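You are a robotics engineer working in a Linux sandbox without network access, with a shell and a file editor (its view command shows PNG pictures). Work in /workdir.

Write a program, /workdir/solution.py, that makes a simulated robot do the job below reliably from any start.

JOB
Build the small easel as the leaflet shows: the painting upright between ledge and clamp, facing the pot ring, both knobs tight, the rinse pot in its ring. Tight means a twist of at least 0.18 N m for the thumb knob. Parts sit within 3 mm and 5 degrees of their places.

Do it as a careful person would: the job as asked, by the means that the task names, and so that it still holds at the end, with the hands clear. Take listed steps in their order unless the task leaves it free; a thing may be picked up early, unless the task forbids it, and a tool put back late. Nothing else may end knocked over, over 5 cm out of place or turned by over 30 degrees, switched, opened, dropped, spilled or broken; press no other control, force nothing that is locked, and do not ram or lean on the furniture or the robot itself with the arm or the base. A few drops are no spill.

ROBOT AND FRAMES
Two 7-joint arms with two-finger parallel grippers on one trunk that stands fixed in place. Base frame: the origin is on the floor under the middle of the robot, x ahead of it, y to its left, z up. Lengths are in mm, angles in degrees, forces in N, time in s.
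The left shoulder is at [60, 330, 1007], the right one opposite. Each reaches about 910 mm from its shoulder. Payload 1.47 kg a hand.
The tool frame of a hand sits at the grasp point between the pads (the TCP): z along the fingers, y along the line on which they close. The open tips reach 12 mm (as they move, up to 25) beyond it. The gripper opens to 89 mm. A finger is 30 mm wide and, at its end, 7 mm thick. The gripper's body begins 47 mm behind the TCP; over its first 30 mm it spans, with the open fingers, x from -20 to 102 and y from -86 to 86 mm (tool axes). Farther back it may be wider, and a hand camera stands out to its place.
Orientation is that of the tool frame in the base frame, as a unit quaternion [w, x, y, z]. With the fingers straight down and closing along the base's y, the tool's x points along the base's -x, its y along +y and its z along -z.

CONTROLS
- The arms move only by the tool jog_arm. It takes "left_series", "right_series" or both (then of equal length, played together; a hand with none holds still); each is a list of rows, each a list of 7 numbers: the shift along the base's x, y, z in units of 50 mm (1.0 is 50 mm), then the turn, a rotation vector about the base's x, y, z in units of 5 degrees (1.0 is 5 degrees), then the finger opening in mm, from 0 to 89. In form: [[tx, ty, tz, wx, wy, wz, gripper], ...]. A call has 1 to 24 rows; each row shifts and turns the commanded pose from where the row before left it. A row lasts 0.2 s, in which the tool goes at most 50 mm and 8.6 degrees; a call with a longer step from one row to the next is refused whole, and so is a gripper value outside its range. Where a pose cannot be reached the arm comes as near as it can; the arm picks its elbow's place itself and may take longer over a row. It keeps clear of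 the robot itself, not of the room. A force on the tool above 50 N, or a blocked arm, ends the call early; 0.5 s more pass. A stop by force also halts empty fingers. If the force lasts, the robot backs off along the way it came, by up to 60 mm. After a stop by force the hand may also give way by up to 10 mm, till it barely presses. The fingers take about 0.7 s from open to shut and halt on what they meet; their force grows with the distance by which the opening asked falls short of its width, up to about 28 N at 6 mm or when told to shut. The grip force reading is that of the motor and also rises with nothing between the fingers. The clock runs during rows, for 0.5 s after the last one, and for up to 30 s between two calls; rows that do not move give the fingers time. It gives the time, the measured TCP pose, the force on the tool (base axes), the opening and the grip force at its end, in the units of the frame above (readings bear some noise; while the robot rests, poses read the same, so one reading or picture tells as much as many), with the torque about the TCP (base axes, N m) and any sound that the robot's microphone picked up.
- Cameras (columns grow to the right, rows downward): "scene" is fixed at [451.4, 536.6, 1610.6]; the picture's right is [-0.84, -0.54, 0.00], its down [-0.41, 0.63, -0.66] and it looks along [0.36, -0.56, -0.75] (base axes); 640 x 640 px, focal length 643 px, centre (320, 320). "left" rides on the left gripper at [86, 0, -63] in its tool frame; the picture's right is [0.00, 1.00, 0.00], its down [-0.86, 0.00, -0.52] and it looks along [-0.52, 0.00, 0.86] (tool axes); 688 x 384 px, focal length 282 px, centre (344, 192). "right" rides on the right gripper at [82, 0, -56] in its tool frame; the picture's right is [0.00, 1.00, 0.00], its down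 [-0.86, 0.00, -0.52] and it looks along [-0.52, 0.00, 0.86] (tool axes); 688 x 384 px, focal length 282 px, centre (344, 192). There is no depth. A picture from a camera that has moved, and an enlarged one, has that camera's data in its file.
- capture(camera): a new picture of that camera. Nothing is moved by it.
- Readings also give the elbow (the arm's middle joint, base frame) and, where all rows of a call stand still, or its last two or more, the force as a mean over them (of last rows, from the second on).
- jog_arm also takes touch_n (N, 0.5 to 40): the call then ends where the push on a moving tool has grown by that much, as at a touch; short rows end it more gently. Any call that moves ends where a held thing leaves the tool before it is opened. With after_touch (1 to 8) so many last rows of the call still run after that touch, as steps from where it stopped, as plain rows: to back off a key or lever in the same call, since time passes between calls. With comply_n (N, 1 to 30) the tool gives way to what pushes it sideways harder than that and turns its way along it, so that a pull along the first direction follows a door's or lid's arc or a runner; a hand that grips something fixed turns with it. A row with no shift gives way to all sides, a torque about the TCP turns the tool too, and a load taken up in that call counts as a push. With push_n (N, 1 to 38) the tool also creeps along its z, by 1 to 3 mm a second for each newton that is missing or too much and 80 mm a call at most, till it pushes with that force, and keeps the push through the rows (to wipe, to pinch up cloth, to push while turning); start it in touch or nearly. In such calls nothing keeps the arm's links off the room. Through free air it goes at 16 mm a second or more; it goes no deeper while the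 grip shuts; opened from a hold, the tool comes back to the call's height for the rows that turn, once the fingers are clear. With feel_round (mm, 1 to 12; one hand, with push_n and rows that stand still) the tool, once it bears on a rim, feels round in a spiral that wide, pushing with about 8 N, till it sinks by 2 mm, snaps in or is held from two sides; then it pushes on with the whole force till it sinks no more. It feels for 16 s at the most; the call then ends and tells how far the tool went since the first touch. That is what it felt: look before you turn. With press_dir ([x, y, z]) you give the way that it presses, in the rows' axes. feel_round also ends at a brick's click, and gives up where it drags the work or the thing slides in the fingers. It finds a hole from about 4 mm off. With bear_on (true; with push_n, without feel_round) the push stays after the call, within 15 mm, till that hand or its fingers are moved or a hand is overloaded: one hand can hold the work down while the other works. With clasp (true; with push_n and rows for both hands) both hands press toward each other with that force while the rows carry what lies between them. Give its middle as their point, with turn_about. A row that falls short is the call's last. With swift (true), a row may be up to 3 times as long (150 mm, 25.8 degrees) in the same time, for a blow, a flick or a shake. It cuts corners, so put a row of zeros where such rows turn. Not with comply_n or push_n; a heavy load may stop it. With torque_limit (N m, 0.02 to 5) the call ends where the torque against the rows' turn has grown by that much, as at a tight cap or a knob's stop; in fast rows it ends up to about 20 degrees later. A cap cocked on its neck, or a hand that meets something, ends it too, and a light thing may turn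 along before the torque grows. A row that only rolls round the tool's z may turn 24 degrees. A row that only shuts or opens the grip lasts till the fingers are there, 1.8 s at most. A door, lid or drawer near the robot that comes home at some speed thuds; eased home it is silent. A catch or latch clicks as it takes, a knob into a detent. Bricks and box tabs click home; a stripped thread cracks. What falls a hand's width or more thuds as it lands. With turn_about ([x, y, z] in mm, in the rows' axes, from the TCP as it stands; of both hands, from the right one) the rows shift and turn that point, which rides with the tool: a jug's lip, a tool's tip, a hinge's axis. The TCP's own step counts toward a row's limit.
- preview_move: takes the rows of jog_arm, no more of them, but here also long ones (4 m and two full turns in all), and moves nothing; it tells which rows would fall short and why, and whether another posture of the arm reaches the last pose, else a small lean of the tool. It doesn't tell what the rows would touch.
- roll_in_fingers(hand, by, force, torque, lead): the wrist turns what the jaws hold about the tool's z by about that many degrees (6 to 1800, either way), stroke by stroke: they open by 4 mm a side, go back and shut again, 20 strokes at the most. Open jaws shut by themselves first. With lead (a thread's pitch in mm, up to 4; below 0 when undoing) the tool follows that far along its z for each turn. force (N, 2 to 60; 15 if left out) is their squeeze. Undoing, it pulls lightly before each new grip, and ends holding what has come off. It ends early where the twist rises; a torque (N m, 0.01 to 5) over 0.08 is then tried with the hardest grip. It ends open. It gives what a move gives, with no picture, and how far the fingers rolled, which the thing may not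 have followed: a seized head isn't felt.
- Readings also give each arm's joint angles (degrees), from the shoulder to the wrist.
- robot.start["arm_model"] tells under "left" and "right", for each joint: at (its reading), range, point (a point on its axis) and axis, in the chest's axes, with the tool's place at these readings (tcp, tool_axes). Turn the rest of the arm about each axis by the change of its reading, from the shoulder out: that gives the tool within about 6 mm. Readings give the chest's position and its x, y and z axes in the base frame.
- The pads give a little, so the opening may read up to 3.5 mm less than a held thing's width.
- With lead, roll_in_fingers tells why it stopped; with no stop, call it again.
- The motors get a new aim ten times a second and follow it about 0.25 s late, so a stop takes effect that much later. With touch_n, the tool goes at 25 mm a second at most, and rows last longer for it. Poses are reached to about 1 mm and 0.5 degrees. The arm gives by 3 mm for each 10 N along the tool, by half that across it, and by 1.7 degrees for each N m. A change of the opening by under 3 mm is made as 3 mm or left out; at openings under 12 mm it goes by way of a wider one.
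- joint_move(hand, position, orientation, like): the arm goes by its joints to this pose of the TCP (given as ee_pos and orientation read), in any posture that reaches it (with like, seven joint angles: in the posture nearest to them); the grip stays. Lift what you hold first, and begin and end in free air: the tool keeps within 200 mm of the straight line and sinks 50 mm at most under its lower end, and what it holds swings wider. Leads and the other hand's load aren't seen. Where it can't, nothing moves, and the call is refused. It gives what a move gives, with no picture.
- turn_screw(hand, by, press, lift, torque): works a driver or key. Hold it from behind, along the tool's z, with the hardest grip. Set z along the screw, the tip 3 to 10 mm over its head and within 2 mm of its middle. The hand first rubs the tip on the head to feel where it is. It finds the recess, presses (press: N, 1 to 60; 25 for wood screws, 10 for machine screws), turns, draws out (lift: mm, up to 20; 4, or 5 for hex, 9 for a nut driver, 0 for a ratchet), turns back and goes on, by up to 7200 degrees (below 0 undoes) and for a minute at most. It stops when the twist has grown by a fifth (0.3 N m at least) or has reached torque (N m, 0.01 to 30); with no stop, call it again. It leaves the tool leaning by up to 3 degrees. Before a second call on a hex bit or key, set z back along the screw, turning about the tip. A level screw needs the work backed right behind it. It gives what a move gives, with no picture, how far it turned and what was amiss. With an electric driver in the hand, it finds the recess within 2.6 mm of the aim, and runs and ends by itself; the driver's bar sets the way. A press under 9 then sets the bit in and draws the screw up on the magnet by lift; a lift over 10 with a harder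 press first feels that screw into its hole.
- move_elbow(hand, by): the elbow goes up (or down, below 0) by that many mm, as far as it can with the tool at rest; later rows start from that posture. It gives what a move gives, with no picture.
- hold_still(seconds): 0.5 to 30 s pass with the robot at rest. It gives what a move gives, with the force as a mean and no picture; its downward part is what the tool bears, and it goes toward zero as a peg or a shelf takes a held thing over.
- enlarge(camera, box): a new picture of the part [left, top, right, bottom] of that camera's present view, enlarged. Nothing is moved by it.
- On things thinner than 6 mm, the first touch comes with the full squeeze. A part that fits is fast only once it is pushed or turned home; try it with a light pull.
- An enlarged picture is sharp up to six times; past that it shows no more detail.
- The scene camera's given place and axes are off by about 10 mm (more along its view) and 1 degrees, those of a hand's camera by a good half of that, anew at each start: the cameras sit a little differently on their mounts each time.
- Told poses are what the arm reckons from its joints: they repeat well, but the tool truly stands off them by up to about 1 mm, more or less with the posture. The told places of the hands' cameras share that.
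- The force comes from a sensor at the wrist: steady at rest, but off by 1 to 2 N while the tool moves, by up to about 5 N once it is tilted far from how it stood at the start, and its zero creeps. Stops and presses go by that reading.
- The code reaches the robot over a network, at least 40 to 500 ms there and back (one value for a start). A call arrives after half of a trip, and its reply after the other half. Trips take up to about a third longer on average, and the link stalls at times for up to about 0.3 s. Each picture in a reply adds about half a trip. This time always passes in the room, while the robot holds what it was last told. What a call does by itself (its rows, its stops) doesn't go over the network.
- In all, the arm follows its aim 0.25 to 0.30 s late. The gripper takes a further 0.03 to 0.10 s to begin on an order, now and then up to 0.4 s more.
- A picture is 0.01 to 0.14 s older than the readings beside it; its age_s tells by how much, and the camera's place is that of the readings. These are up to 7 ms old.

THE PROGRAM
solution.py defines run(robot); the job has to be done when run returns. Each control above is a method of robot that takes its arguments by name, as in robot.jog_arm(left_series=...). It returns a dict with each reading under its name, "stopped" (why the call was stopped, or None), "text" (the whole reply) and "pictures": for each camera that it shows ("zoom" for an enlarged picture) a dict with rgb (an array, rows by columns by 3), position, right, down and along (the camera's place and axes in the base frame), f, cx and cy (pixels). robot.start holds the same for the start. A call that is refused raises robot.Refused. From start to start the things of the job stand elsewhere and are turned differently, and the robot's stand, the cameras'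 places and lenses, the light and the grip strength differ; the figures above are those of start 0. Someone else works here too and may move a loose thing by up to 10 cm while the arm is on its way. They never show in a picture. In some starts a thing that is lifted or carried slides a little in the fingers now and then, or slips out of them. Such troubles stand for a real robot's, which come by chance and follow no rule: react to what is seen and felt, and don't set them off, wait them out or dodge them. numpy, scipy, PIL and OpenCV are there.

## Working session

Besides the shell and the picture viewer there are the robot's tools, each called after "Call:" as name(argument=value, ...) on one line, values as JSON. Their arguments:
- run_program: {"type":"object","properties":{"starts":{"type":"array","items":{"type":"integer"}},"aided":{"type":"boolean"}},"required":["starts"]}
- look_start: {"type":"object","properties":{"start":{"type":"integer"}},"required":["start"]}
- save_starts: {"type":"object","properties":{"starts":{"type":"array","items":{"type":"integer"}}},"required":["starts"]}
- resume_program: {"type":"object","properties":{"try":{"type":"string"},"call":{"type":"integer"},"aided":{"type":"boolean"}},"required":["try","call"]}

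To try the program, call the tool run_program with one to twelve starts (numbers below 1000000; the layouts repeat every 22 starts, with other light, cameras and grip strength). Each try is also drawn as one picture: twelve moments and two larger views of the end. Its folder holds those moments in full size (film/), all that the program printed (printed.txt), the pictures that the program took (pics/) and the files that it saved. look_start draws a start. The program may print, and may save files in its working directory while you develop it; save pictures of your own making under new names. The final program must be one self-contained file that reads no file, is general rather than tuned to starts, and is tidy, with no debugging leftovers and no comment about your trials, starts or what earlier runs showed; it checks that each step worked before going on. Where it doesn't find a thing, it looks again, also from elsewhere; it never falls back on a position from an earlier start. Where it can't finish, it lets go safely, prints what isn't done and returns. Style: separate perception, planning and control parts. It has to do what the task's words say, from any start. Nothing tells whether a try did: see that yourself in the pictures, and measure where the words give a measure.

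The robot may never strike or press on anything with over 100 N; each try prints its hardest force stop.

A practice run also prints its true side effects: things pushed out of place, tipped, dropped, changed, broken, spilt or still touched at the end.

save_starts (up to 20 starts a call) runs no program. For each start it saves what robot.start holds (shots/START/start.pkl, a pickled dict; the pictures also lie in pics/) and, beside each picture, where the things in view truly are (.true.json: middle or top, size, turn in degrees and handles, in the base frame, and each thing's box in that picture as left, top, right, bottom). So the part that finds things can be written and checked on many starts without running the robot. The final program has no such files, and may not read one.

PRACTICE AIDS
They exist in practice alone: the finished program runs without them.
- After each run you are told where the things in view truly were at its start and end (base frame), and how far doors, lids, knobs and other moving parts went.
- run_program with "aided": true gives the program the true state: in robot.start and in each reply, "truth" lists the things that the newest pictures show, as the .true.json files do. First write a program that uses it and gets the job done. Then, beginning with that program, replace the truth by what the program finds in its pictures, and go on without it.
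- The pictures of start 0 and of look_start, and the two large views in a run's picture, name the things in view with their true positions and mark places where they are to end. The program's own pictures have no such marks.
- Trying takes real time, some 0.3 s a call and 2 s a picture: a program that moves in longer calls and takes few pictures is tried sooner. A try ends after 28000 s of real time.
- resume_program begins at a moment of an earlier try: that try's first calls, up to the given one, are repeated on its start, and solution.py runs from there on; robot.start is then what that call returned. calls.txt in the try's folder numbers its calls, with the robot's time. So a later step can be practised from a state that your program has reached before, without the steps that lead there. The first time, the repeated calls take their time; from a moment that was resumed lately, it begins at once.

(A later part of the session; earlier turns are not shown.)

```bash
cd /workdir/dev; cat src/60_eyes.py
```

```text
# ======================================================================================
# Looking: takes the pictures and keeps the world's things where they show them
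# ======================================================================================
TABLE_AREA = (490, -640), (1000, 480)


class Eyes:
    """Knows from where to look, and what to make of the views."""

    def __init__(self, control):
        self.control, self.world, self.planner = control, control.world, control.planner
        self.first_pictures = control.robot.start["pictures"]
        self.used = {hand: [] for hand in HANDS}    # camera poses that were looked from

    def whole(self, camera, picture=None):
        picture = picture or self.control.call("capture", camera=camera)["pictures"][camera]
        view = View(picture, camera, self.world)
        colour = view.measure_table()
        if colour is not None:
            view.table_colour = self.world.table_colours[camera] = colour
        return view

    def close_up(self, camera, point, size):
        """An enlarged view round a point, about `size` mm high."""
        picture, arm = self.first_pictures[camera], self.world.arms.get(camera)
        C = arm.T @ arm.lens if arm else camera_pose(picture) @ self.world.lens_errors[camera]
        local, full = apply(inv(C), point), np.array(np.shape(picture["rgb"])[1::-1])
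        share = size * picture["f"] / max(local[2], 1) / full[1]
        if share > .9:
            return self.whole(camera)
        half = full / 2 * max(share, 1 / 6)
        middle = np.clip(local[:2] / local[2] * picture["f"] + full / 2, half, full - half)
        corners = np.r_[middle - half, middle + half].round().astype(int).tolist()
        reply = self.control.call("enlarge", camera=camera, box=corners)
        return View(reply["pictures"]["zoom"], camera, self.world)

    def move_to_see(self, hand, points, distances, elevations, without=()):
        """Brings a hand's camera where it sees the points from a new side; tells whether it could."""
        arm, target = self.world.arms[hand], points.mean(0)
        boxes, balls = self.world.solids(without), self.world.arms[OTHER[hand]].balls()
        steepness = np.sin(np.radians(np.median(elevations)))

        def worth(C):
            novelty = min([apart(C, E)[1] + apart(C, E)[0] / 8 for E in self.used[hand][-4:]] + [60])
            return (novelty / 20 - 4 * abs(unit(C[:3, 3] - target)[2] - steepness)
                    - 4 * hidden(points, C[:3, 3], boxes, balls).mean())
        q = self.planner.lookout(arm, target, worth, distances, balls, elevations)
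        if q is None or not self.control.travel(arm, q):
            return False
        self.used[hand].append(arm.T @ arm.lens)
        return True

    def look_down(self, hand, spot, distances):
        """Views of a spot on the table: one, or none."""
        points = grid(np.subtract(spot, 60), np.add(spot, 61), 30, TABLE_Z + 10)
        return [self.whole(hand)] if self.move_to_see(hand, points, distances, (45, 60, 75)) else []

    def look_at(self, things, poses):
        """Views of parts on the easel that may have any of the poses."""
        points = np.vstack([apply(T, some(thing.shape.balls[:, :3], 8)) for thing, T in zip(things, poses)])
        middle, span = points.mean(0), max(norm(np.ptp(points, axis=0)) * 1.2, 160)
        views = [self.close_up(hand, middle, span) for hand in HANDS
                 if self.move_to_see(hand, points, (320, 390), (20, 35, 50), things)]
        return views + [self.close_up("scene", middle, span + 200)]

    def look_round(self):
        """Views of the table's middle and views of its two halves."""
        middle, halves, scene = [], [], self.whole("scene")
        spots = dict(left=[(680, 230), (620, 180)], right=[(740, -400), (660, -380)])
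        halves += self.look_down("right", spots["right"][0], (380, 440))
        for hand, spot in (("left", spots["left"][0]), ("right", spots["right"][1])):
            for distance in (300, 370, 330):
                middle += self.look_down(hand, (690, -100), (distance,))
            halves += self.look_down(hand, spot, (380, 440))
        halves += self.look_down("left", spots["left"][1], (380, 440))
        return middle, [scene] + halves

    def survey(self):
        """Finds how the cameras sit and where everything lies."""
        world = self.world
        at_start = [self.whole(camera, picture) for camera, picture in self.first_pictures.items()]
        for arm in world.arms.values():
            self.control.grip(arm, 15)
        for _ in range(3):
            middle, views = self.look_round()
            base = calibrate(world, [view for view in middle + views[:1] if view.table_colour is not None])
            if base:
                break
        else:
            raise Trouble("the base is not to be seen")
        for view in at_start + views:
            view.first = view.told @ world.lens_errors[view.camera]
        world.things, base.place = [base], 0
        world.table_edge = find_table_edge([view for view in at_start + views + middle
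                                            if view.table_colour is not None])
        views += middle[::3]
        world.things += search(views, ["leaflet"], grid((780, -100), (1200, 400), 16), world.things)
        self.add_missing(views, grid(*TABLE_AREA))
        parts = [thing for thing in world.things if thing.kind not in ("leaflet", "stand")]
        fit_lenses(world, list({id(view): view for view in views + middle}.values()),
                   [on_table(thing, 3, 3) for thing in parts], (2, 1.5, 1, 1))
        self.find_missing()
        world.unseen = []

    def add_missing(self, views, spots, rests=USUAL_WAY):
        """Searches the views for the parts that are not yet found."""
        on_plate = box_distances(spots + Z * 5, self.world.one("base").boxes()[:1])[:, 0] < 0
        spots = spots + np.outer(on_plate, Z * PLATE)
        for kinds in self.world.missing():
            for thing in search(views, kinds, spots, self.world.things, rests):
                self.world.things.append(thing)
                if thing.kind == "painting" and not self.world.all("stand"):
                    self.world.things.append(Thing("stand", thing.T @ shift(z=-STAND_FOOT)))

    def find_missing(self, near=None):
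        """Looks again, from new sides, for the parts that are not found: first near a given point."""
        if near is not None and self.world.missing():
            near = np.clip(near[:2], np.add(TABLE_AREA[0], 60), (820, 330))
            views = [view for hand in HANDS for view in self.look_down(hand, near, (330, 420, 520))]
            views.append(self.close_up("scene", np.r_[near, TABLE_Z], 500))
            self.add_missing(views, grid(np.maximum(near - 200, TABLE_AREA[0]), near + 200), ANY_WAY)
        for x in (620, 780):
            if self.world.missing():
                views = []
                for hand, y in (("left", 260), ("right", -420), ("left", 20), ("right", -200)):
                    views += self.look_down(hand, (x, y), (380, 460))
                views.append(self.whole("scene"))
                self.add_missing(views, grid(*TABLE_AREA), ANY_WAY)

    def relocate(self, thing, views, radius):
        """Sets a standing thing to its best match within the radius; tells whether there is one."""
        known = self.world.standing(without=[thing] + self.world.all("stand") * (thing.kind == "painting"))
        if thing.kind == "base":
            known = [other for other in known if not other.mounted]
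        screens = [b for other in known for b in solids_of(other.shape, other.T)]
        screens += self.world.solids(without=self.world.standing())
        middle, k = thing.middle, thing.shape.rest_like(thing.T)
        spots = grid(middle - radius, middle + radius + 1, 6 if radius < 60 else 9)
        options = [judge(views, on_table(thing, 4, 4), screens, .7)]
        options += finds(views, thing.kind, spots, known, slice(k, k + 1), most=3)
        best = max(options, key=lambda find: find.weight + .03 * (find is options[0]))
        if best.quality < FOUND:
            return False
        T = min((best.thing.T @ S for S in thing.shape.same), key=lambda T: apart(T, thing.T)[1])
        if thing.kind in ("knob", "pot"):
            T = frame(T[:3, 3], thing.T[:3, 1], T[:3, 2])
        change = T @ inv(thing.T)
        for other in self.world.things:
            if (other is thing or thing.kind == "base" and other.mounted or thing.kind == "painting"
                    and other.kind == "stand" and norm(other.middle - thing.middle) < 80):
                other.T = change @ other.T
        return True

    def refresh(self, views, without=()):
        """Checks that the things in view still stand where they did, and follows those that do not."""
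        for thing in self.world.standing(without):
            if thing.kind == "base" or not (thing.mounted or thing.kind in ("stand", "leaflet")):
                find = judge(views, on_table(thing, 3, 3), self.world.solids(without=[thing]), .7)
                if find.share > .35 and find.quality < .3:
                    self.relocate(thing, views, 130)

    def before_pick(self, arm, thing):
        """Finds exactly where the part under a hand lies."""
        views = [self.whole(arm.name), self.whole("scene")]
        self.refresh(views, without=[thing])
        if not (self.relocate(thing, views, 30) or self.relocate(thing, views, 130)):
            if thing.kind != "base":
                self.world.things.remove(thing)
            raise Trouble(f"the {thing.kind} is not where it was")

    def between_fingers(self, arm, thing):
        """Whether a part is still there now that the hand has come down on it."""
        model = on_table(thing, 2, 2)
        fit([self.whole(arm.name)], [model], self.world.solids(without=[thing]), (2, 1.2))
        return model.support > .3 or model.seen < 15

    def views_of(self, point, size, arm):
        """Views of a point by the easel: from the working arm, the other arm and the scene camera."""
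        base = self.world.one("base")
        span = norm(point - base.middle) + 260
        return [self.whole(arm.name), self.close_up(OTHER[arm.name], point, size),
                self.close_up("scene", (point + base.middle) / 2, span)]

    def easel_models(self, doubtful):
        """Models of the mounted parts; they slide together, lean together, and each has its play."""
        base = self.world.one("base")
        slide = Freedom(3, 3, .8, .1, .1, 1), pose(base.middle)
        lean = Freedom(0, 0, 0, .3, .3, .5), base.T @ MAST_FRAME
        models = [Model(base, slide)]
        for thing in self.world.things:
            if thing.kind == "mast":
                play = Freedom(0, 0, 0, .3, .3, 1), thing.T @ shift(z=17)
            elif thing in doubtful:
                play = Freedom(3, 3, 3, 4, 4, 4), pose(thing.middle)
            else:
                play = Freedom(.7, .7, .4, 1, 1, 1.5), pose(thing.middle)
            if thing.mounted and thing is not base:
                on_masts = thing.kind not in ("pot", "spacer", "ledge")
                models.append(Model(thing, play, *[lean] * on_masts, slide))
        return models

    def fit_easel(self, views, extra=(), doubtful=()):
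        """Fits the easel, and further models, to the views; gives the models with the base first."""
        screens = self.world.solids(without=[thing for thing in self.world.things if thing.mounted]
                                    + [model.thing for model in extra])
        for _ in range(2):
            for view in views[1:]:
                view.links = [(Freedom(.6, .6, .6, .06, .06, .06), view.first)]
            models = self.easel_models(doubtful) + list(extra)
            fit(views, models, screens)
            base = models[0]
            if base.support > .45 or base.seen < 40:
                return models
            if not self.relocate(base.thing, views, 130):
                break
        raise Trouble("the easel is not where it was")

    def slid_in_hand(self, arm, views, shape):
        """The pose that best suits a held part which may have slid between the pads."""
        screens = self.world.solids(without=[arm.held])
        samples = [some(shape.edges[in_sight(view, shape, arm.held.T, screens)], 160) for view in views]
        poses, scores = climb(lambda poses, slack: edge_match(views, samples, poses, slack),
                              np.repeat(arm.held.T[None], 8, 0), arm.T[:3, :3],
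                              apply(inv(arm.in_hand), (0, 0, 15)), (7, 0, 7, 0, 9, 0), 5, 40)
        return poses[scores.argmax()]

    def before_placing(self, arm, point):
        """Finds exactly how a hand holds its part, and how the easel stands to it."""
        thing = arm.held
        shape = SQUEEZED_PAINTING if thing.kind == "painting" else thing.shape
        views = self.views_of(point, 170 if shape.radius < 60 or thing.kind == "mast" else 260, arm)
        fits = []
        for T in (thing.T, self.slid_in_hand(arm, views, shape)):
            model = Model(thing, (Freedom(3, .4, 3, .6, 3, .6), arm.T))
            model.first, model.shape = T, shape
            fits.append(self.fit_easel(views, [model]))
        models = fits[1] if fits[1][-1].support > fits[0][-1].support + .03 else fits[0]
        for model in models[:-1]:
            model.thing.T = model.T
        if models[-1].support < FOUND and models[-1].seen > 25:
            raise Trouble(f"the {thing.kind} is not seen in the hand")
        thing.T, arm.in_hand = models[-1].T, inv(arm.T) @ models[-1].T

    def examine(self, views, things):
        """Finds how parts sit on the easel; gives their models, which tell how well they are seen."""
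        models = self.fit_easel(views, doubtful=things)
        for model in models:
            if model.support > FOUND or model.seen < 25 or model.thing not in things:
                model.thing.T = model.T
        return [model for model in models if model.thing in things]

    def after_placing(self, arm, thing):
        """Finds how a part that a hand has just left sits; tells whether it is seen there."""
        own, = self.examine(self.views_of(thing.middle, max(120, 2.4 * thing.shape.radius), arm), [thing])
        return own.support > FOUND or own.seen < 25

    def find_on_easel(self, kind, number):
        """Looks for a lost part in its seat, or caught on the way down to it."""
        seat = seat_for(self.world, kind, number)
        thing, screens = Thing(kind, seat.T), self.world.solids()
        poses = moved(seat.T, np.outer(np.arange(0, norm(seat.way[-1]) - 8, 4), seat.up))
        views = self.look_at([thing] * 2, poses[[0, -1]])
        options = []
        for T in poses:
            play = Freedom(1.5, 1.5, 2, 4, 4, 2), pose(apply(T, thing.shape.middle))
            options.append(judge(views, Model(Thing(kind, T), play), screens, .7))
        best = max(options, key=lambda find: find.quality)
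        if best.quality > .58:
            best.thing.place = number
            self.world.things.append(best.thing)

    def last_look(self):
        """Finds how all parts sit; gives those that are in view and yet not seen in their places."""
        parts = [thing for thing in self.world.things if thing.mounted and thing.kind != "base"]
        models = self.examine(self.look_at(parts, [thing.T for thing in parts]), parts)
        return [model.thing for model in models if model.support < .35 and model.seen > 60]
```

```bash
cd /workdir/dev; cat src/70_job.py; cat dbg.py; cat build.sh; cat x3.py
```

```text
# ======================================================================================
# The job
# ======================================================================================
STEPS = [("mast", 0), ("mast", 1), ("spacer", 0), ("spacer", 1), ("ledge", 0), ("painting", 0),
         ("clamp", 0), ("rail", 0), ("knob", 0), ("knob", 1), ("pot", 0)]
KNOB_TORQUE = .27       # N m
KNOB_TRAVEL = 1800      # a knob turns at least this far down its stud
ATTEMPTS = 8


class Job:
    """Builds the easel step by step, checks each step, and tries again where one goes wrong."""

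    def __init__(self, robot):
        self.control = Control(robot)
        self.world, self.planner = self.control.world, self.control.planner
        self.eyes = Eyes(self.control)
        self.tight = set()      # the numbers of the knobs that are

    def pick(self, move):
        """Takes hold of a part on the table; gives the pose to lift it to."""
        arm, thing, control = move.arm, move.thing, self.control
        opening = move.hook or move.grasp.width + OPEN_TO_PICK
        control.go(arm, move.pick.postures[0], self.planner.route_balls(arm, move.pick))
        control.grip(arm, opening)
        planned = thing.T
        self.eyes.before_pick(arm, thing)
        if max(apart(planned @ move.grasp.T, thing.T @ move.grasp.T)) > 9:
            raise Trouble(f"the {thing.kind} lies elsewhere")
        above, *down, grasp, _, lifted = thing.T @ inv(planned) @ move.pick.poses
        descent = down[:3] if move.hook else [down[0], grasp]
        control.glide(arm, *descent, touch_n=8)
        there = apart(arm.T, descent[-1])[0] < 4 and self.eyes.between_fingers(arm, thing)
        if there and move.hook:
            control.glide(arm, *down[3:], grasp, pace=4)
            thing.T = grasp @ inv(move.grasp.T)
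        if not (there and control.close_on(arm, thing, move.grasp)):
            control.grip(arm, opening)
            if there and move.hook:     # lets the painting settle back with its stand
                control.glide(arm, *down[:1:-1], pace=4)
                thing.T = planned
            control.glide(arm, above, pace=8)
            raise Trouble(f"the {thing.kind} could not be gripped")
        return lifted

    def lower(self, arm, seat, touch=6., pace=20.):
        """Lowers a held part toward its seat till it touches; gives how high above it that is."""
        self.control.glide(arm, moved(seat.T @ inv(arm.in_hand), -8 * seat.up), pace=pace, touch_n=touch)
        middle = arm.held.shape.middle
        return (apply(arm.held.T, middle) - apply(seat.T, middle)) @ seat.up

    def withdraw(self, move):
        """Opens the hand and takes it away from a seat."""
        arm, opening = move.arm, OPEN_TO_PICK if move.seat.on_table else OPEN_TO_LEAVE
        self.control.release(arm, move.grasp.width + opening)
        self.control.glide(arm, moved(arm.T, move.place.out), pace=12)

    def put_down(self, move):
        """Sets a held part on the table."""
        arm = move.arm
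        self.control.go(arm, move.place.postures[0], self.planner.route_balls(arm, move.place))
        self.control.glide(arm, moved(move.seat.T @ inv(arm.in_hand), Z * 30), pace=10)
        self.lower(arm, move.seat)
        self.withdraw(move)
        move.thing.T = move.seat.T

    def empty_hand(self, arm):
        """Sets what a hand holds on a free part of the table."""
        move = self.planner.putting_down(arm)
        if not move:
            raise Trouble(f"no room to put the {arm.held.kind} down")
        self.put_down(move)

    def place_base(self):
        """Sets the base where both arms reach all along the masts; tells whether it is there."""
        base = self.world.one("base")
        moves = (self.planner.direct_move(base, Seat(T)) for T in self.planner.working_places(base)[:40:8])
        carry = next(filter(None, moves), None)
        move = carry or self.planner.towing(base)
        if not move:
            raise Trouble("the base cannot be reached")
        lifted = self.pick(move)
        if carry:
            self.control.glide(move.arm, lifted, pace=8)
            self.put_down(move)
        else:
            self.control.glide(move.arm, move.place.poses[-3], pace=5)
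            self.withdraw(move)
        base.T, base.place = flat(base.T), 0
        views = [self.eyes.whole(move.arm.name), self.eyes.whole("scene")]
        if not (self.eyes.relocate(base, views, 30) or self.eyes.relocate(base, views, 130)):
            raise Trouble("the base is not where it was set down")
        return carry and max(apart(base.T, move.seat.T)) < 12

    def line_up(self, arm, seat_now):
        """Brings a held part exactly over its seat, which may have shifted; gives that seat."""
        for _ in range(3):
            self.eyes.before_placing(arm, entry_of(arm.held, seat_now()))
            seat = seat_now()
            above = moved(seat.T @ inv(arm.in_hand), seat.way[0])
            change = max(apart(arm.T, above))
            if change > 25:
                raise Trouble(f"the {arm.held.kind} is far from where it should be")
            self.control.glide(arm, above, pace=6)
            if change < 3.5:
                break
        return seat

    def feel_for_stud(self, arm, seat):
        """Sets a knob on its stud here and there till the stud enters it; tells whether it did."""
        def height_at(spot):
            aim = Seat(seat.T @ shift(*spot), seat.way)
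            self.control.glide(arm, moved(arm.T, seat.up * 4),
                               moved(aim.T @ inv(arm.in_hand), seat.way[-1]), pace=4)
            return self.lower(arm, aim, touch=4, pace=1.5)
        on_tip = height_at(X * 3.5)
        spots = grid((-2.5, -2.5), (2.6, 2.6), .25, 0)
        chance = np.exp(-(spots ** 2).sum(1) / 2)
        for _ in range(12):
            if height_at(spots[chance.argmax()]) < on_tip - 1.5:
                return True
            landed = apply(inv(seat.T), arm.held.T[:3, 3]) * [1, 1, 0]
            chance *= 1 - .8 * np.exp(-(norm(spots - landed, axis=1) / .7) ** 4)
        return False

    def insert(self, arm, seat_now):
        """Lines a held part up with its seat and lowers it home."""
        kind, control = arm.held.kind, self.control
        for attempt in range(4):
            seat = self.line_up(arm, seat_now)
            way = [moved(seat.T @ inv(arm.in_hand), v) for v in seat.way]
            control.glide(arm, way[-1], pace=6)
            home = self.feel_for_stud(arm, seat) if kind == "knob" else self.lower(arm, seat) < 5
            if not home and attempt > 1 and kind not in ("knob", "painting"):
                control.rows(arm, [np.zeros(7)] * 8, push_n=8, feel_round=4, press_dir=(-seat.up).tolist())
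                home = self.lower(arm, seat, 10) < 5
            if home:
                return
            control.glide(arm, moved(arm.T, seat.up * 4), *way[::-1], pace=8)
        raise Trouble(f"the {kind} does not go into its place")

    def tighten(self, arm, travel):
        """Screws a knob down; tells whether the twist rose, and not before it had turned that far."""
        arm.held = None
        for _ in range(6):
            reply = self.control.call("roll_in_fingers", hand=arm.name, by=1080, lead=1, torque=KNOB_TORQUE)
            travel -= reply["fingers rolled"]
            if reply["stopped"] and ("twist" not in reply["stopped"] or travel <= 0):
                return "twist" in reply["stopped"]
        return False

    def leave(self, move, number, travel=0):
        """Finishes a part that is down in its seat, lets go of it and looks how it sits."""
        arm, thing = move.arm, move.thing
        if thing.kind == "clamp":   # with its holes' front walls on the masts it cannot tip back
            self.control.glide(arm, moved(arm.T, thing.T[:3, 1] * 2.8), pace=1)
        if thing.kind == "knob" and self.tighten(arm, travel):
            self.tight.add(number)
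        self.withdraw(move)
        thing.T, thing.place = seat_for(self.world, thing.kind, number).T, number
        if not self.eyes.after_placing(arm, thing):
            self.world.things.remove(thing)
            raise Trouble(f"the {thing.kind} is not seen in its place")

    def bring(self, kind, number):
        """Brings a part into its seat, or nearer to that."""
        world, control = self.world, self.control
        seat, move = seat_for(world, kind, number), None
        for arm in world.arms.values():
            if arm.held:    # a painting is safer in the hand than on its edge
                move = self.planner.placing(arm, seat) if kind == "painting" else None
                move or self.empty_hand(arm)
        loose = [thing for thing in world.all(kind) if not thing.mounted]
        if not loose:
            raise Trouble(f"no {kind} is to be seen")
        move = move or self.planner.next_move(loose, seat)
        arm = move.arm
        if not move.seat.on_table:
            lookout = self.planner.watching(move)
            control.go(world.arms[OTHER[arm.name]], REST if lookout is None else lookout)
        if move.pick:
            control.glide(arm, self.pick(move), pace=10)
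        if move.seat.on_table:
            return self.put_down(move)
        control.go(arm, move.place.postures[0], self.planner.route_balls(arm, move.place))
        self.insert(arm, lambda: seat_for(world, kind, number).turned(inv(seat.T) @ move.seat.T))
        return self.leave(move, number, KNOB_TRAVEL)

    def adjust(self, thing):
        """Takes hold of a mounted part again and sets it right, if a hand can get at it."""
        number, control = thing.place, self.control
        move = self.planner.adjusting(thing, seat_for(self.world, thing.kind, number))
        if not move:
            return
        arm, lookout = move.arm, self.planner.watching(move)
        control.go(self.world.arms[OTHER[arm.name]], REST if lookout is None else lookout)
        control.grip(arm, move.grasp.width + OPEN_TO_LEAVE)
        control.go(arm, move.pick.postures[-1], self.planner.route_balls(arm, move.pick))
        control.glide(arm, thing.T @ move.grasp.T, touch_n=8)
        if not control.close_on(arm, thing, move.grasp):
            self.withdraw(move)
            self.world.things.remove(thing)
            raise Trouble(f"the {thing.kind} could not be gripped again")
        if thing.kind != "knob":
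            control.glide(arm, moved(arm.T, move.seat.way[0]), pace=3)
            control.glide(arm, moved(move.seat.T @ inv(arm.in_hand), move.seat.way[0]), pace=5, touch_n=10)
            self.lower(arm, move.seat)
        self.leave(move, number)

    def misfit(self, thing):
        """How far a mounted part is from being right, as a share of what is allowed."""
        seat, middle = seat_for(self.world, thing.kind, thing.place), pose(thing.shape.middle)
        off = step_between(np.eye(4), inv(seat.T @ middle) @ thing.T @ middle)
        if thing.kind in ("knob", "pot"):
            off[5] = 0
        if thing.kind == "knob" and thing.place not in self.tight:
            return np.inf
        return max(norm(off[:3]) / (5 if thing.kind == "mast" else 3), norm(off[3:]) / 5)

    def mount(self, kind, number):
        """Does one step of the leaflet, or a part of it; tells whether the next step can follow."""
        if not self.world.seated(kind, number):
            self.bring(kind, number)
        thing = self.world.seated(kind, number)
        for _ in range(2):
            if thing and self.misfit(thing) > .85:
                self.adjust(thing)
        return thing and self.misfit(thing) < 2

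    def recover(self, kind=None, number=None):
        """After a trouble: gets the hands clear, and finds the parts that were lost."""
        near = None
        for arm in self.world.arms.values():
            thing = arm.held
            if arm.lost_hold():
                self.control.release(arm, arm.held_gap + OPEN_TO_LEAVE)
                if thing.kind == "base":
                    thing.T, thing.place = flat(thing.T), 0
                else:
                    near = thing.middle
                    self.world.things.remove(thing)
            away = self.planner.escape(arm)
            if away is not None:
                self.control.glide(arm, moved(arm.T, away), touch_n=10)
            if arm.held and arm.held.kind == "base":
                self.empty_hand(arm)
                thing.place = 0
        if any(kind in kinds for kinds in self.world.missing()) and not self.world.seated(kind, number):
            self.tight.discard(number if kind == "knob" else None)
            self.eyes.find_on_easel(kind, number)
        self.eyes.find_missing(near)

    def persist(self, step, *arguments):
        """Repeats a step till it is done; tells whether it was."""
        troubled = False
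        for _ in range(ATTEMPTS):
            try:
                if troubled:
                    self.recover(*arguments)
                troubled = False
                if step(*arguments):
                    return True
            except Trouble as trouble:
                print("Trouble:", trouble)
                troubled = True
        return False

    def build(self):
        """Does the steps in their order, then checks them all; gives those that are not done."""
        if not self.persist(self.place_base):
            return STEPS
        for k, step in enumerate(STEPS):
            if not self.persist(self.mount, *step):
                return STEPS[k:]
        try:
            for thing in self.eyes.last_look():
                self.world.things.remove(thing)
        except Trouble as trouble:
            print("Trouble:", trouble)
        return [step for step in STEPS
                if not self.persist(self.mount, *step) or self.misfit(self.world.seated(*step)) > 1]

    def clear_hands(self):
        """Sets down whatever the hands still hold and takes them away from the work."""
        for arm in self.world.arms.values():
            if arm.held:
                self.empty_hand(arm)
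        for arm in self.world.arms.values():
            self.control.go(arm, REST)
        return True

    def run(self):
        try:
            self.eyes.survey()
            left = self.build()
        except Trouble as trouble:
            print("Trouble:", trouble)
            left = STEPS
        clear = self.persist(self.clear_hands)
        if left or not clear:
            print("Not done:", ", ".join([kind for kind, _ in left] + ["hands clear"] * (not clear)))
        else:
            print("The easel is built.")


def run(robot):
    Job(robot).run()


# ---------------- dev wrapper ----------------
import pickle, os, time, traceback, builtins
np.set_printoptions(precision=1, suppress=True, linewidth=200)
KIND={'easel base':'base','easel mast':'mast','spacer block':'spacer','canvas ledge':'ledge','balloon painting':'painting','canvas clamp':'clamp','head rail':'rail','rinse pot':'pot','thumb knob':'knob','canvas stand':'stand'}
OPT={}
def flat_truth(tr):
    if isinstance(tr,dict):
        if 'things' in tr: return tr['things']
        return [t for v in tr.values() for t in flat_truth(v)]
    return list(tr or [])
class Rec:
    def __init__(s,robot,n=0):
        s.r=robot; s.start=robot.start; s.Refused=robot.Refused; s.n=n; s.log=open('log.txt','w'); s.f=open('rec.pkl','wb'); s.truth=[]; s.t=0
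        s.keep('start',{},robot.start)
    def keep(s,name,k,r):
        d={a:b for a,b in r.items() if a!='pictures'}; d['pictures']={c:{a:(b if a!='rgb' else np.shape(b)) for a,b in p.items()} for c,p in (r.get('pictures') or {}).items()}
        pickle.dump(('call',s.n,name,k,d),s.f); s.f.flush()
        if r.get('pictures') and r.get('truth'):
            new=flat_truth(r['truth']); s.truth=[(s.n,t) for t in new]+[(n,t) for n,t in s.truth if n>s.n-3]
    def say(s,*a): builtins.print(*a,file=s.log); s.log.flush()
    def __getattr__(s,name):
        def call(**k):
            if name=='roll_in_fingers' and OPT.get('skip_roll'): return {'stopped':'skipped twist','text':'','fingers rolled':2200}
            try: r=getattr(s.r,name)(**k)
            except s.Refused as e: s.say('  REFUSED',name,np.array(k.get('like',0)),np.array(k.get('position',0)),str(e)[:200]); raise
            s.n+=1; s.keep(name,k,r); s.t=r.get('time',s.t)
            h=k.get('hand') or ('left' if 'left_series' in k else 'right')
            a={a:(b if not a.endswith('series') else (len(b),np.round(np.sum(b,0)*[50,50,50,5,5,5,1/len(b)],1).tolist())) for a,b in k.items() if a not in('like','orientation','position','press_dir')}
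            if name in('capture','enlarge'): s.say(' ',s.n,name,k['camera']); return r
            extra=[l[:260] for l in r['text'].split('\n') if not l.startswith(('left_','right_','time','chest','stopped')) and 'joints allow' not in l and l.strip()][:4]
            s.say(' ',s.n,name[:5],h[0],*[b if x.endswith('series') else f'{x}={b}' for x,b in a.items() if x!='hand'],np.array(k['like']).round() if 'like' in k else '','dq%.0f'%np.abs(np.array(k['like'])-r[h+'_joint angles']).max() if 'like' in k else '','t=%.0f'%s.t,'p',r.get(h+'_ee_pos'),'F',r.get(h+'_wrist_force'),'g',r.get(h+'_finger_gap'),('STOP '+r['stopped'][:110]) if r['stopped'] else '',extra or '')
            return r
        return call
def state_of(j):
    w=j.world
    return dict(arms={h:{k:(v if k!='held' else None) for k,v in a.__dict__.items()} for h,a in w.arms.items()},things=[(t.kind,t.T.copy(),t.place) for t in w.things],
        held={h:(w.things.index(a.held) if a.held in w.things else None) for h,a in w.arms.items()},world={k:v for k,v in w.__dict__.items() if k not in('arms','things')},gaps=dict(j.control.asked_gap),tight=set(j.tight),used=j.eyes.used,
        first={c:{**p,'rgb':np.shape(p['rgb'])} for c,p in j.eyes.first_pictures.items()})
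def job_from(st,robot):
    w=World({}); w.__dict__.update(st['world'])
    for h,d in st['arms'].items():
        a=Arm.__new__(Arm); a.__dict__.update(d); w.arms[h]=a
    for k,T,p in st['things']:
        t=Thing(k,T.copy()); t.place=p; w.things.append(t)
    for h,i in st['held'].items(): w.arms[h].held=None if i is None else w.things[i]
    c=Control.__new__(Control); c.robot=robot; c.world=w; c.planner=Planner(w); c.asked_gap=dict(st['gaps'])
    e=Eyes.__new__(Eyes); e.control,e.world,e.planner,e.used=c,w,c.planner,st['used']; e.first_pictures={k:{**p,'rgb':np.zeros(p['rgb'],np.uint8)} for k,p in st['first'].items()}
    j=Job.__new__(Job); j.control,j.world,j.planner,j.eyes=c,w,c.planner,e; j.tight=set(st.get('tight',()))
    return j
def versus(R,t):
    ts=[x for n,x in R.truth if KIND.get(x['name'])==t.kind]
    if not ts: return '%s %s'%(t.kind,t.middle)
    x=min(ts,key=lambda x:norm(np.array(x['centre'])-t.middle)); k=2 if t.kind=='mast' and abs(t.T[2,2])<.5 else 0
    return '%s %s err %s yaw %.1f/%s tilt %.1f/%s'%(t.kind,t.middle,t.middle-x['centre'],yaw_of(t.T[:,k])-90*(k==2),x['yaw'],np.degrees(np.arccos(min(1,abs(t.T[2,2])))),x.get('tilt'))
def instrument(j,R):
    global print, fit
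    def print(*a): builtins.print(*a); R.say('!!',*a)
    plain=fit; last=[]
    def fit(views,models,*a,**k):
        plain(views,models,*a,**k); last[:]=models
    def enc(a):
        return ('arm',a.name) if isinstance(a,Arm) else ('thing',j.world.things.index(a)) if isinstance(a,Thing) and a in j.world.things else ('val',a)
    def wrap(obj,name,after=None,snap=True):
        f=getattr(obj,name)
        def g(*a,**k):
            if snap: pickle.dump(('state',R.n,name,[enc(x) for x in a],state_of(j)),R.f); R.f.flush()
            t=time.process_time()
            if name in('mount','place_base','recover','find_missing','adjust'): R.say('==',name,*[x for x in a],'call',R.n,'t=%.0f'%R.t)
            r=f(*a,**k)
            if after: R.say('#',name,after(r,*a),'cpu %.1f'%(time.process_time()-t))
            return r
        setattr(obj,name,g)
    sup=lambda: ' '.join('%s:%.2f/%d'%(m.thing.kind[:3],m.support,m.seen) for m in last)
    W=j.world
    wrap(j.eyes,'survey',lambda r:'edge %s '%W.table_edge+' '.join('%s %s'%(c,step_between(np.eye(4),E)) for c,E in W.lens_errors.items())+''.join('\n#    %s'%versus(R,t) for t in W.things))
    wrap(j.eyes,'find_missing',lambda r,*a:W.missing())
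    wrap(j.eyes,'before_pick',lambda r,arm,t:versus(R,t))
    wrap(j.eyes,'before_placing',lambda r,arm,p:versus(R,arm.held)+' | '+sup())
    wrap(j.eyes,'after_placing',lambda r,arm,t:'%s %s | %s | misfit %.2f %s'%(r,versus(R,t),sup(),j.misfit(t),step_between(np.eye(4),inv(seat_for(W,t.kind,t.place).T@pose(t.shape.middle))@t.T@pose(t.shape.middle))))
    wrap(j.eyes,'between_fingers',lambda r,arm,t:'%s %s'%(r,sup()))
    wrap(j.eyes,'find_on_easel',lambda r,k,n:'%s %s %s'%(k,n,W.seated(k,n) and versus(R,W.seated(k,n))))
    wrap(j.eyes,'last_look',lambda r:'%s | %s'%([t.kind for t in r],sup())+''.join('\n#    %s misfit %.2f'%(versus(R,t),j.misfit(t)) for t in W.things if t.mounted and t.kind!='base'))
    wrap(j,'adjust',lambda r,t:t.kind); wrap(j,'feel_for_stud',lambda r,*a:r,False); wrap(j,'tighten',lambda r,*a:r,False)
    wrap(j,'mount'); wrap(j,'place_base',lambda r:'%s %s'%(r,versus(R,W.one('base')))); wrap(j,'recover')
    wrap(j,'lower',lambda r,arm,seat,*a:'height %.1f lateral %s'%(r,apply(inv(seat.T),arm.held.T[:3,3])[:2]),False)
    wrap(j.planner,'next_move',lambda m,*a:'%s %s cost %.1f table %s hook %s toolz %s -> %s'%(m.arm.name,m.thing.middle,m.cost,m.seat.on_table,m.hook,m.pick.poses[0][:3,2].round(2).tolist(),m.place.poses[0][:3,2].round(2).tolist()),False)
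def run(robot):
    if 'resume' in OPT:
        n,st=pickle.load(open(OPT['resume'],'rb')); R=Rec(robot,n); j=job_from(st,R); j.control.note(robot.start); j.eyes.survey=lambda: None
    else: R=Rec(robot); j=Job(R)
    instrument(j,R)
    try: (OPT.get('main') or Job.run)(j)
    except Exception:
        R.say(traceback.format_exc()); builtins.print(traceback.format_exc()[-500:])
    import resource; R.say('END t=%.0f cpu %.0f mem %d'%(R.t,time.process_time(),resource.getrusage(0).ru_maxrss//1024))
#!/bin/bash
# usage: build.sh [extra files appended]  -> ../solution.py and ./sol.py (importable, no extras)
cd /workdir/dev; cat src/*.py > sol.py; cat src/*.py "$@" > ../solution.py; python3 -m py_compile ../solution.py && wc -l ../solution.py
OPT['resume']='/workdir/dev/st.pkl'
def main(j):
    W,c,R=j.world,j.control,j.control.robot
    def tell(tag):
        r=c.call('capture',camera='scene'); tr={t['name']:t for t in flat_truth(r['truth'])}
        b=tr.get('easel base') or tell.b; tell.b=b; B=shift(*b['centre'][:2],740)@turn(Z,b['yaw'])@MAST_FRAME
        R.say('#',tag,b['centre'],b['yaw'],*['%s %s %s %s'%(k[-5:],tr[k]['tilt'],apply(inv(B),tr[k]['centre']).round(1),tr[k]['foot_top_z']) for k in('canvas clamp','balloon painting','head rail') if k in tr])
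    def press(arm,before,on,way,over=2.5,touch=2.5):
        c.glide(arm,before,pace=15); c.glide(arm,moved(on,-7*way),pace=10)
        c.glide(arm,moved(on,over*way),pace=1,touch_n=touch); R.say('#  reached',(arm.T[:3,3]-on[:3,3])@way,arm.force)
        c.glide(arm,moved(on,-4*way),pace=1); c.glide(arm,before,pace=10)
    def do(spots,way,tag,**k):
        arm,r=j.planner.nudging(spots,way); c.grip(arm,0); c.go(arm,r.postures[0],j.planner.route_balls(arm,r,0))
        for i in range(len(spots)):
            press(arm,r.poses[2*i],r.poses[2*i+1],way,**k); tell(tag+str(i))
    C,P,L=(seat_for(W,k,0).T for k in('clamp','painting','rail')); y=C[:3,1]
    tell('start')
    for cycle in range(4):
        do([apply(C,(0,-31.7,9)),apply(P,(0,-7,100))],y,'square')
        c.call('hold_still',seconds=30 if cycle==0 else 3); tell('waited')
        do([apply(L,(0,13,8))],-y,'rock',over=(2,4,6,6)[cycle],touch=3)
OPT['main']=main
```

```bash
cd /workdir/dev; export OMP_NUM_THREADS=1 OPENBLAS_NUM_THREADS=1; cat t12.py; cat rp.py; python3 t12.py 018_start12 018_start5 018_start3 018_start1 2>&1 | cut -c1-200 | head -90
```

```text
from rp import *
import sys
for run in sys.argv[1:]:
    rec=load(run); print(run); last=None
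    for n in sorted(rec[0]):
        d=rec[0][n][2]
        if not d['pictures'] or not d.get('truth'): continue
        tr={t['name']:t for t in flat_truth(d['truth'])}
        c=tr.get('canvas clamp'); p=tr.get('balloon painting'); b=tr.get('easel base'); l=tr.get('canvas ledge')
        if p and p['centre'][2]>880 and p['centre'][2]<905 and b and l and c:
            B=shift(*b['centre'][:2],740)@turn(Z,b['yaw'])@MAST_FRAME
            loc=lambda t: apply(inv(B),t['centre']).round(1)
            row=(c['tilt'],p['tilt'],l['tilt'],tuple(c['centre']),tuple(p['centre']))
            if row!=last or n%10==0: print(n,'t',d.get('time'),'clamp',c['tilt'],loc(c),'painting',90-p['tilt'],loc(p),'ledge',l['tilt'],loc(l))
            last=row
# replay of recorded tries
import sys,glob,pickle,numpy as np,cv2,time
sys.path.insert(0,'/workdir/dev')
exec(open('/workdir/dev/sol.py').read()+open('/workdir/dev/dbg.py').read())
def load(run):
    d=glob.glob(f'/workdir/runs/{run}')[0]; f=open(d+'/rec.pkl','rb'); calls={}; states=[]
    while True:
        try: x=pickle.load(f)
        except Exception: break
        if x[0]=='call': calls[x[1]]=x[2:]
        else: states.append(x[1:])
    files=sorted(glob.glob(d+'/pics/*.png')); later=[p for p in files if not p.split('/')[-1].startswith('000')]
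    need=[(n,c) for n in sorted(calls) if n>min(calls) for c in calls[n][2]['pictures']]
    later=later[-len(need):] if len(later)>len(need) and min(calls)>0 else later
    paths=dict(zip(need,later)); paths.update({(0,c):f'{d}/pics/000_{c}.png' for c in('scene','left','right')})
    return calls,states,paths
class Replay:
    class Refused(Exception): pass
    def __init__(s,rec,n): s.calls,_,s.paths=rec; s.n=n; s.truth=[]; s.start=s.reply(n) if n==0 else s.calls[n][2]
    def reply(s,n):
        r=dict(s.calls[n][2]); r['pictures']={c:{**p,'rgb':cv2.imread(s.paths[n,c])[...,::-1]} for c,p in r['pictures'].items()}
        if r['pictures'] and r.get('truth'): s.truth=[(n,t) for t in flat_truth(r['truth'])]+[(k,t) for k,t in s.truth if k>n-3]
        return r
    def __getattr__(s,name):
        def call(**k):
            s.n+=1; assert s.calls[s.n][0]==name,(s.n,s.calls[s.n][0],name); return s.reply(s.n)
        return call
def at(rec,name,n):
    """job, robot and arguments at the entry of a recorded method"""
    n,_,args,st=min((x for x in rec[1] if x[1]==name),key=lambda x:abs(x[0]-n))
    R=Replay(rec,n); j=job_from(pickle.loads(pickle.dumps(st)),R)
    return j,R,[j.world.arms[v] if k=='arm' else j.world.things[v] if k=='thing' else v for k,v in args]
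def spy(j):
    views=[]; w,c=j.eyes.whole,j.eyes.close_up
    def keep(f):
        def g(*a):
            v=f(*a)
            if v not in views: views.append(v)
            return v
        return g
    j.eyes.whole,j.eyes.close_up=keep(w),keep(c); return views
def draw(v,things,scale=1):
    im=cv2.resize(v.rgb.astype(np.uint8),None,fx=scale,fy=scale,interpolation=cv2.INTER_CUBIC)
    for t in things:
        scr=[b for o in things if o is not t for b in solids_of(o.shape,o.T)]
        seen=in_sight(v,t.shape,t.T,scr)
        for u in v.project(outline(t.shape.edges[seen],t.T,v.T[:3,3])[0])[0]:
            u=(u+.5)*scale; cv2.circle(im,(int(u[0]),int(u[1])),1,(0,255,0),-1)
    return im
def montage(ims,n,path,size=None):
    if size: ims=[cv2.resize(i,(int(i.shape[1]*size/i.shape[0]),size),interpolation=cv2.INTER_AREA) for i in ims]
    rows=[np.hstack([np.pad(i,((0,max(x.shape[0] for x in ims[k:k+n])-i.shape[0]),(0,0),(0,0))) for i in ims[k:k+n]]) for k in range(0,len(ims),n)]
    W=max(r.shape[1] for r in rows); cv2.imwrite(path,np.vstack([np.pad(r,((0,0),(0,W-r.shape[1]),(0,0))) for r in rows])[...,::-1])
def pics(rec,ns,path='/tmp/a.png',n=3,size=384): montage([cv2.imread(p)[...,::-1] for (k,c),p in rec[2].items() if k in ns],n,path,size)
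def save_state(rec,name,n,path='/workdir/dev/st.pkl'):
    n,_,args,st=min((x for x in rec[1] if x[1]==name),key=lambda x:abs(x[0]-n)); pickle.dump((n,st),open(path,'wb')); return n
018_start12
193 t None clamp 0 [ -89.5 -255.3  -89.7] painting 12 [ -2.5 -16.2 105.8] ledge 10 [-0.2 -6.3 37.5]
200 t None clamp 0 [ -89.5 -255.3  -89.7] painting 12 [ -2.5 -16.2 105.8] ledge 10 [-0.2 -6.3 37.5]
207 t None clamp 11 [ -0.4  -2.4 257.5] painting 12 [ -2.5 -16.2 105.8] ledge 10 [-0.2 -6.3 37.5]
216 t None clamp 19 [ -0.4  -4.5 173.9] painting 11 [ -2.5 -16.2 105.8] ledge 10 [-0.2 -6.3 37.5]
231 t None clamp 12 [ -0.9  -3.2 174.1] painting 12 [ -2.1 -15.3 106. ] ledge 10 [-0.2 -6.3 37.5]
250 t None clamp 12 [ -0.9  -3.2 174.1] painting 12 [ -2.1 -15.3 106. ] ledge 10 [-0.2 -6.3 37.5]
260 t None clamp 12 [ -0.9  -3.2 174.1] painting 12 [ -2.1 -15.3 106. ] ledge 10 [-0.2 -6.3 37.5]
294 t None clamp 18 [  1.4  -5.3 173.7] painting 10 [ -3.3 -18.  105.5] ledge 10 [-0.2 -6.3 37.5]
310 t None clamp 18 [  1.4  -5.3 173.7] painting 10 [ -3.3 -18.  105.5] ledge 10 [-0.2 -6.3 37.5]
344 t None clamp 18 [  0.5  -4.9 173.8] painting 10 [ -2.9 -17.1 105.6] ledge 10 [-0.2 -6.3 37.5]
350 t None clamp 18 [  0.5  -4.9 173.8] painting 10 [ -2.9 -17.1 105.6] ledge 10 [-0.2 -6.3 37.5]
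370 t None clamp 18 [  0.5  -4.9 173.8] painting 10 [ -2.9 -17.1 105.6] ledge 10 [-0.2 -6.3 37.5]
376 t None clamp 18 [  0.5  -4.9 173.8] painting 10 [ -3.8 -16.7 105.7] ledge 10 [-0.2 -6.3 37.5]
390 t None clamp 18 [  0.5  -4.9 173.8] painting 10 [ -3.8 -16.7 105.7] ledge 10 [-0.2 -6.3 37.5]
418 t None clamp 19 [  0.5  -4.9 173.8] painting 11 [  0.2 -17.4 105.6] ledge 10 [ 0.7 -6.8 37.4]
420 t None clamp 19 [  0.5  -4.9 173.8] painting 11 [  0.2 -17.4 105.6] ledge 10 [ 0.7 -6.8 37.4]
018_start5
195 t None clamp 0 [-136.1 -241.2  -87.2] painting 11 [  2.1 -14.  106.2] ledge 10 [ 1.8 -6.4 37.5]
210 t None clamp 11 [  5.3  -3.  259.4] painting 11 [  2.1 -14.  106.2] ledge 10 [ 1.8 -6.4 37.5]
211 t None clamp 11 [  4.4  -2.5 259.5] painting 11 [  2.1 -14.  106.2] ledge 10 [ 1.8 -6.4 37.5]
219 t None clamp 19 [  3.8  -4.7 173.8] painting 10 [  2.5 -15.3 105.9] ledge 10 [ 1.8 -6.4 37.5]
220 t None clamp 19 [  3.8  -4.7 173.8] painting 10 [  2.5 -15.3 105.9] ledge 10 [ 1.8 -6.4 37.5]
234 t None clamp 19 [  1.6  -4.5 173.9] painting 9 [  2.  -16.2 105.8] ledge 10 [ 1.8 -6.4 37.5]
248 t None clamp 19 [  0.7  -4.  173.9] painting 10 [  2.5 -15.3 105.9] ledge 10 [ 1.8 -6.4 37.5]
250 t None clamp 19 [  0.7  -4.  173.9] painting 10 [  2.5 -15.3 105.9] ledge 10 [ 1.8 -6.4 37.5]
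280 t None clamp 19 [  0.7  -4.  173.9] painting 10 [  2.5 -15.3 105.9] ledge 10 [ 1.8 -6.4 37.5]
290 t None clamp 19 [  0.7  -4.  173.9] painting 10 [  2.5 -15.3 105.9] ledge 10 [ 1.8 -6.4 37.5]
302 t None clamp 19 [  2.9  -4.2 173.9] painting 10 [  1.1 -15.7 105.9] ledge 10 [ 0.5 -6.8 37.4]
310 t None clamp 19 [  2.9  -4.2 173.9] painting 10 [  1.1 -15.7 105.9] ledge 10 [ 0.5 -6.8 37.4]
320 t None clamp 19 [  2.9  -4.2 173.9] painting 10 [  1.1 -15.7 105.9] ledge 10 [ 0.5 -6.8 37.4]
348 t None clamp 18 [  1.6  -4.5 173.9] painting 9 [  0.6 -16.6 105.7] ledge 9 [ 0.5 -6.8 37.4]
350 t None clamp 18 [  1.6  -4.5 173.9] painting 9 [  0.6 -16.6 105.7] ledge 9 [ 0.5 -6.8 37.4]
389 t None clamp 19 [  1.6  -4.5 173.9] painting 9 [  0.6 -16.6 105.7] ledge 9 [ 0.5 -6.8 37.4]
390 t None clamp 19 [  1.6  -4.5 173.9] painting 9 [  0.6 -16.6 105.7] ledge 9 [ 0.5 -6.8 37.4]
018_start3
018_start1
```

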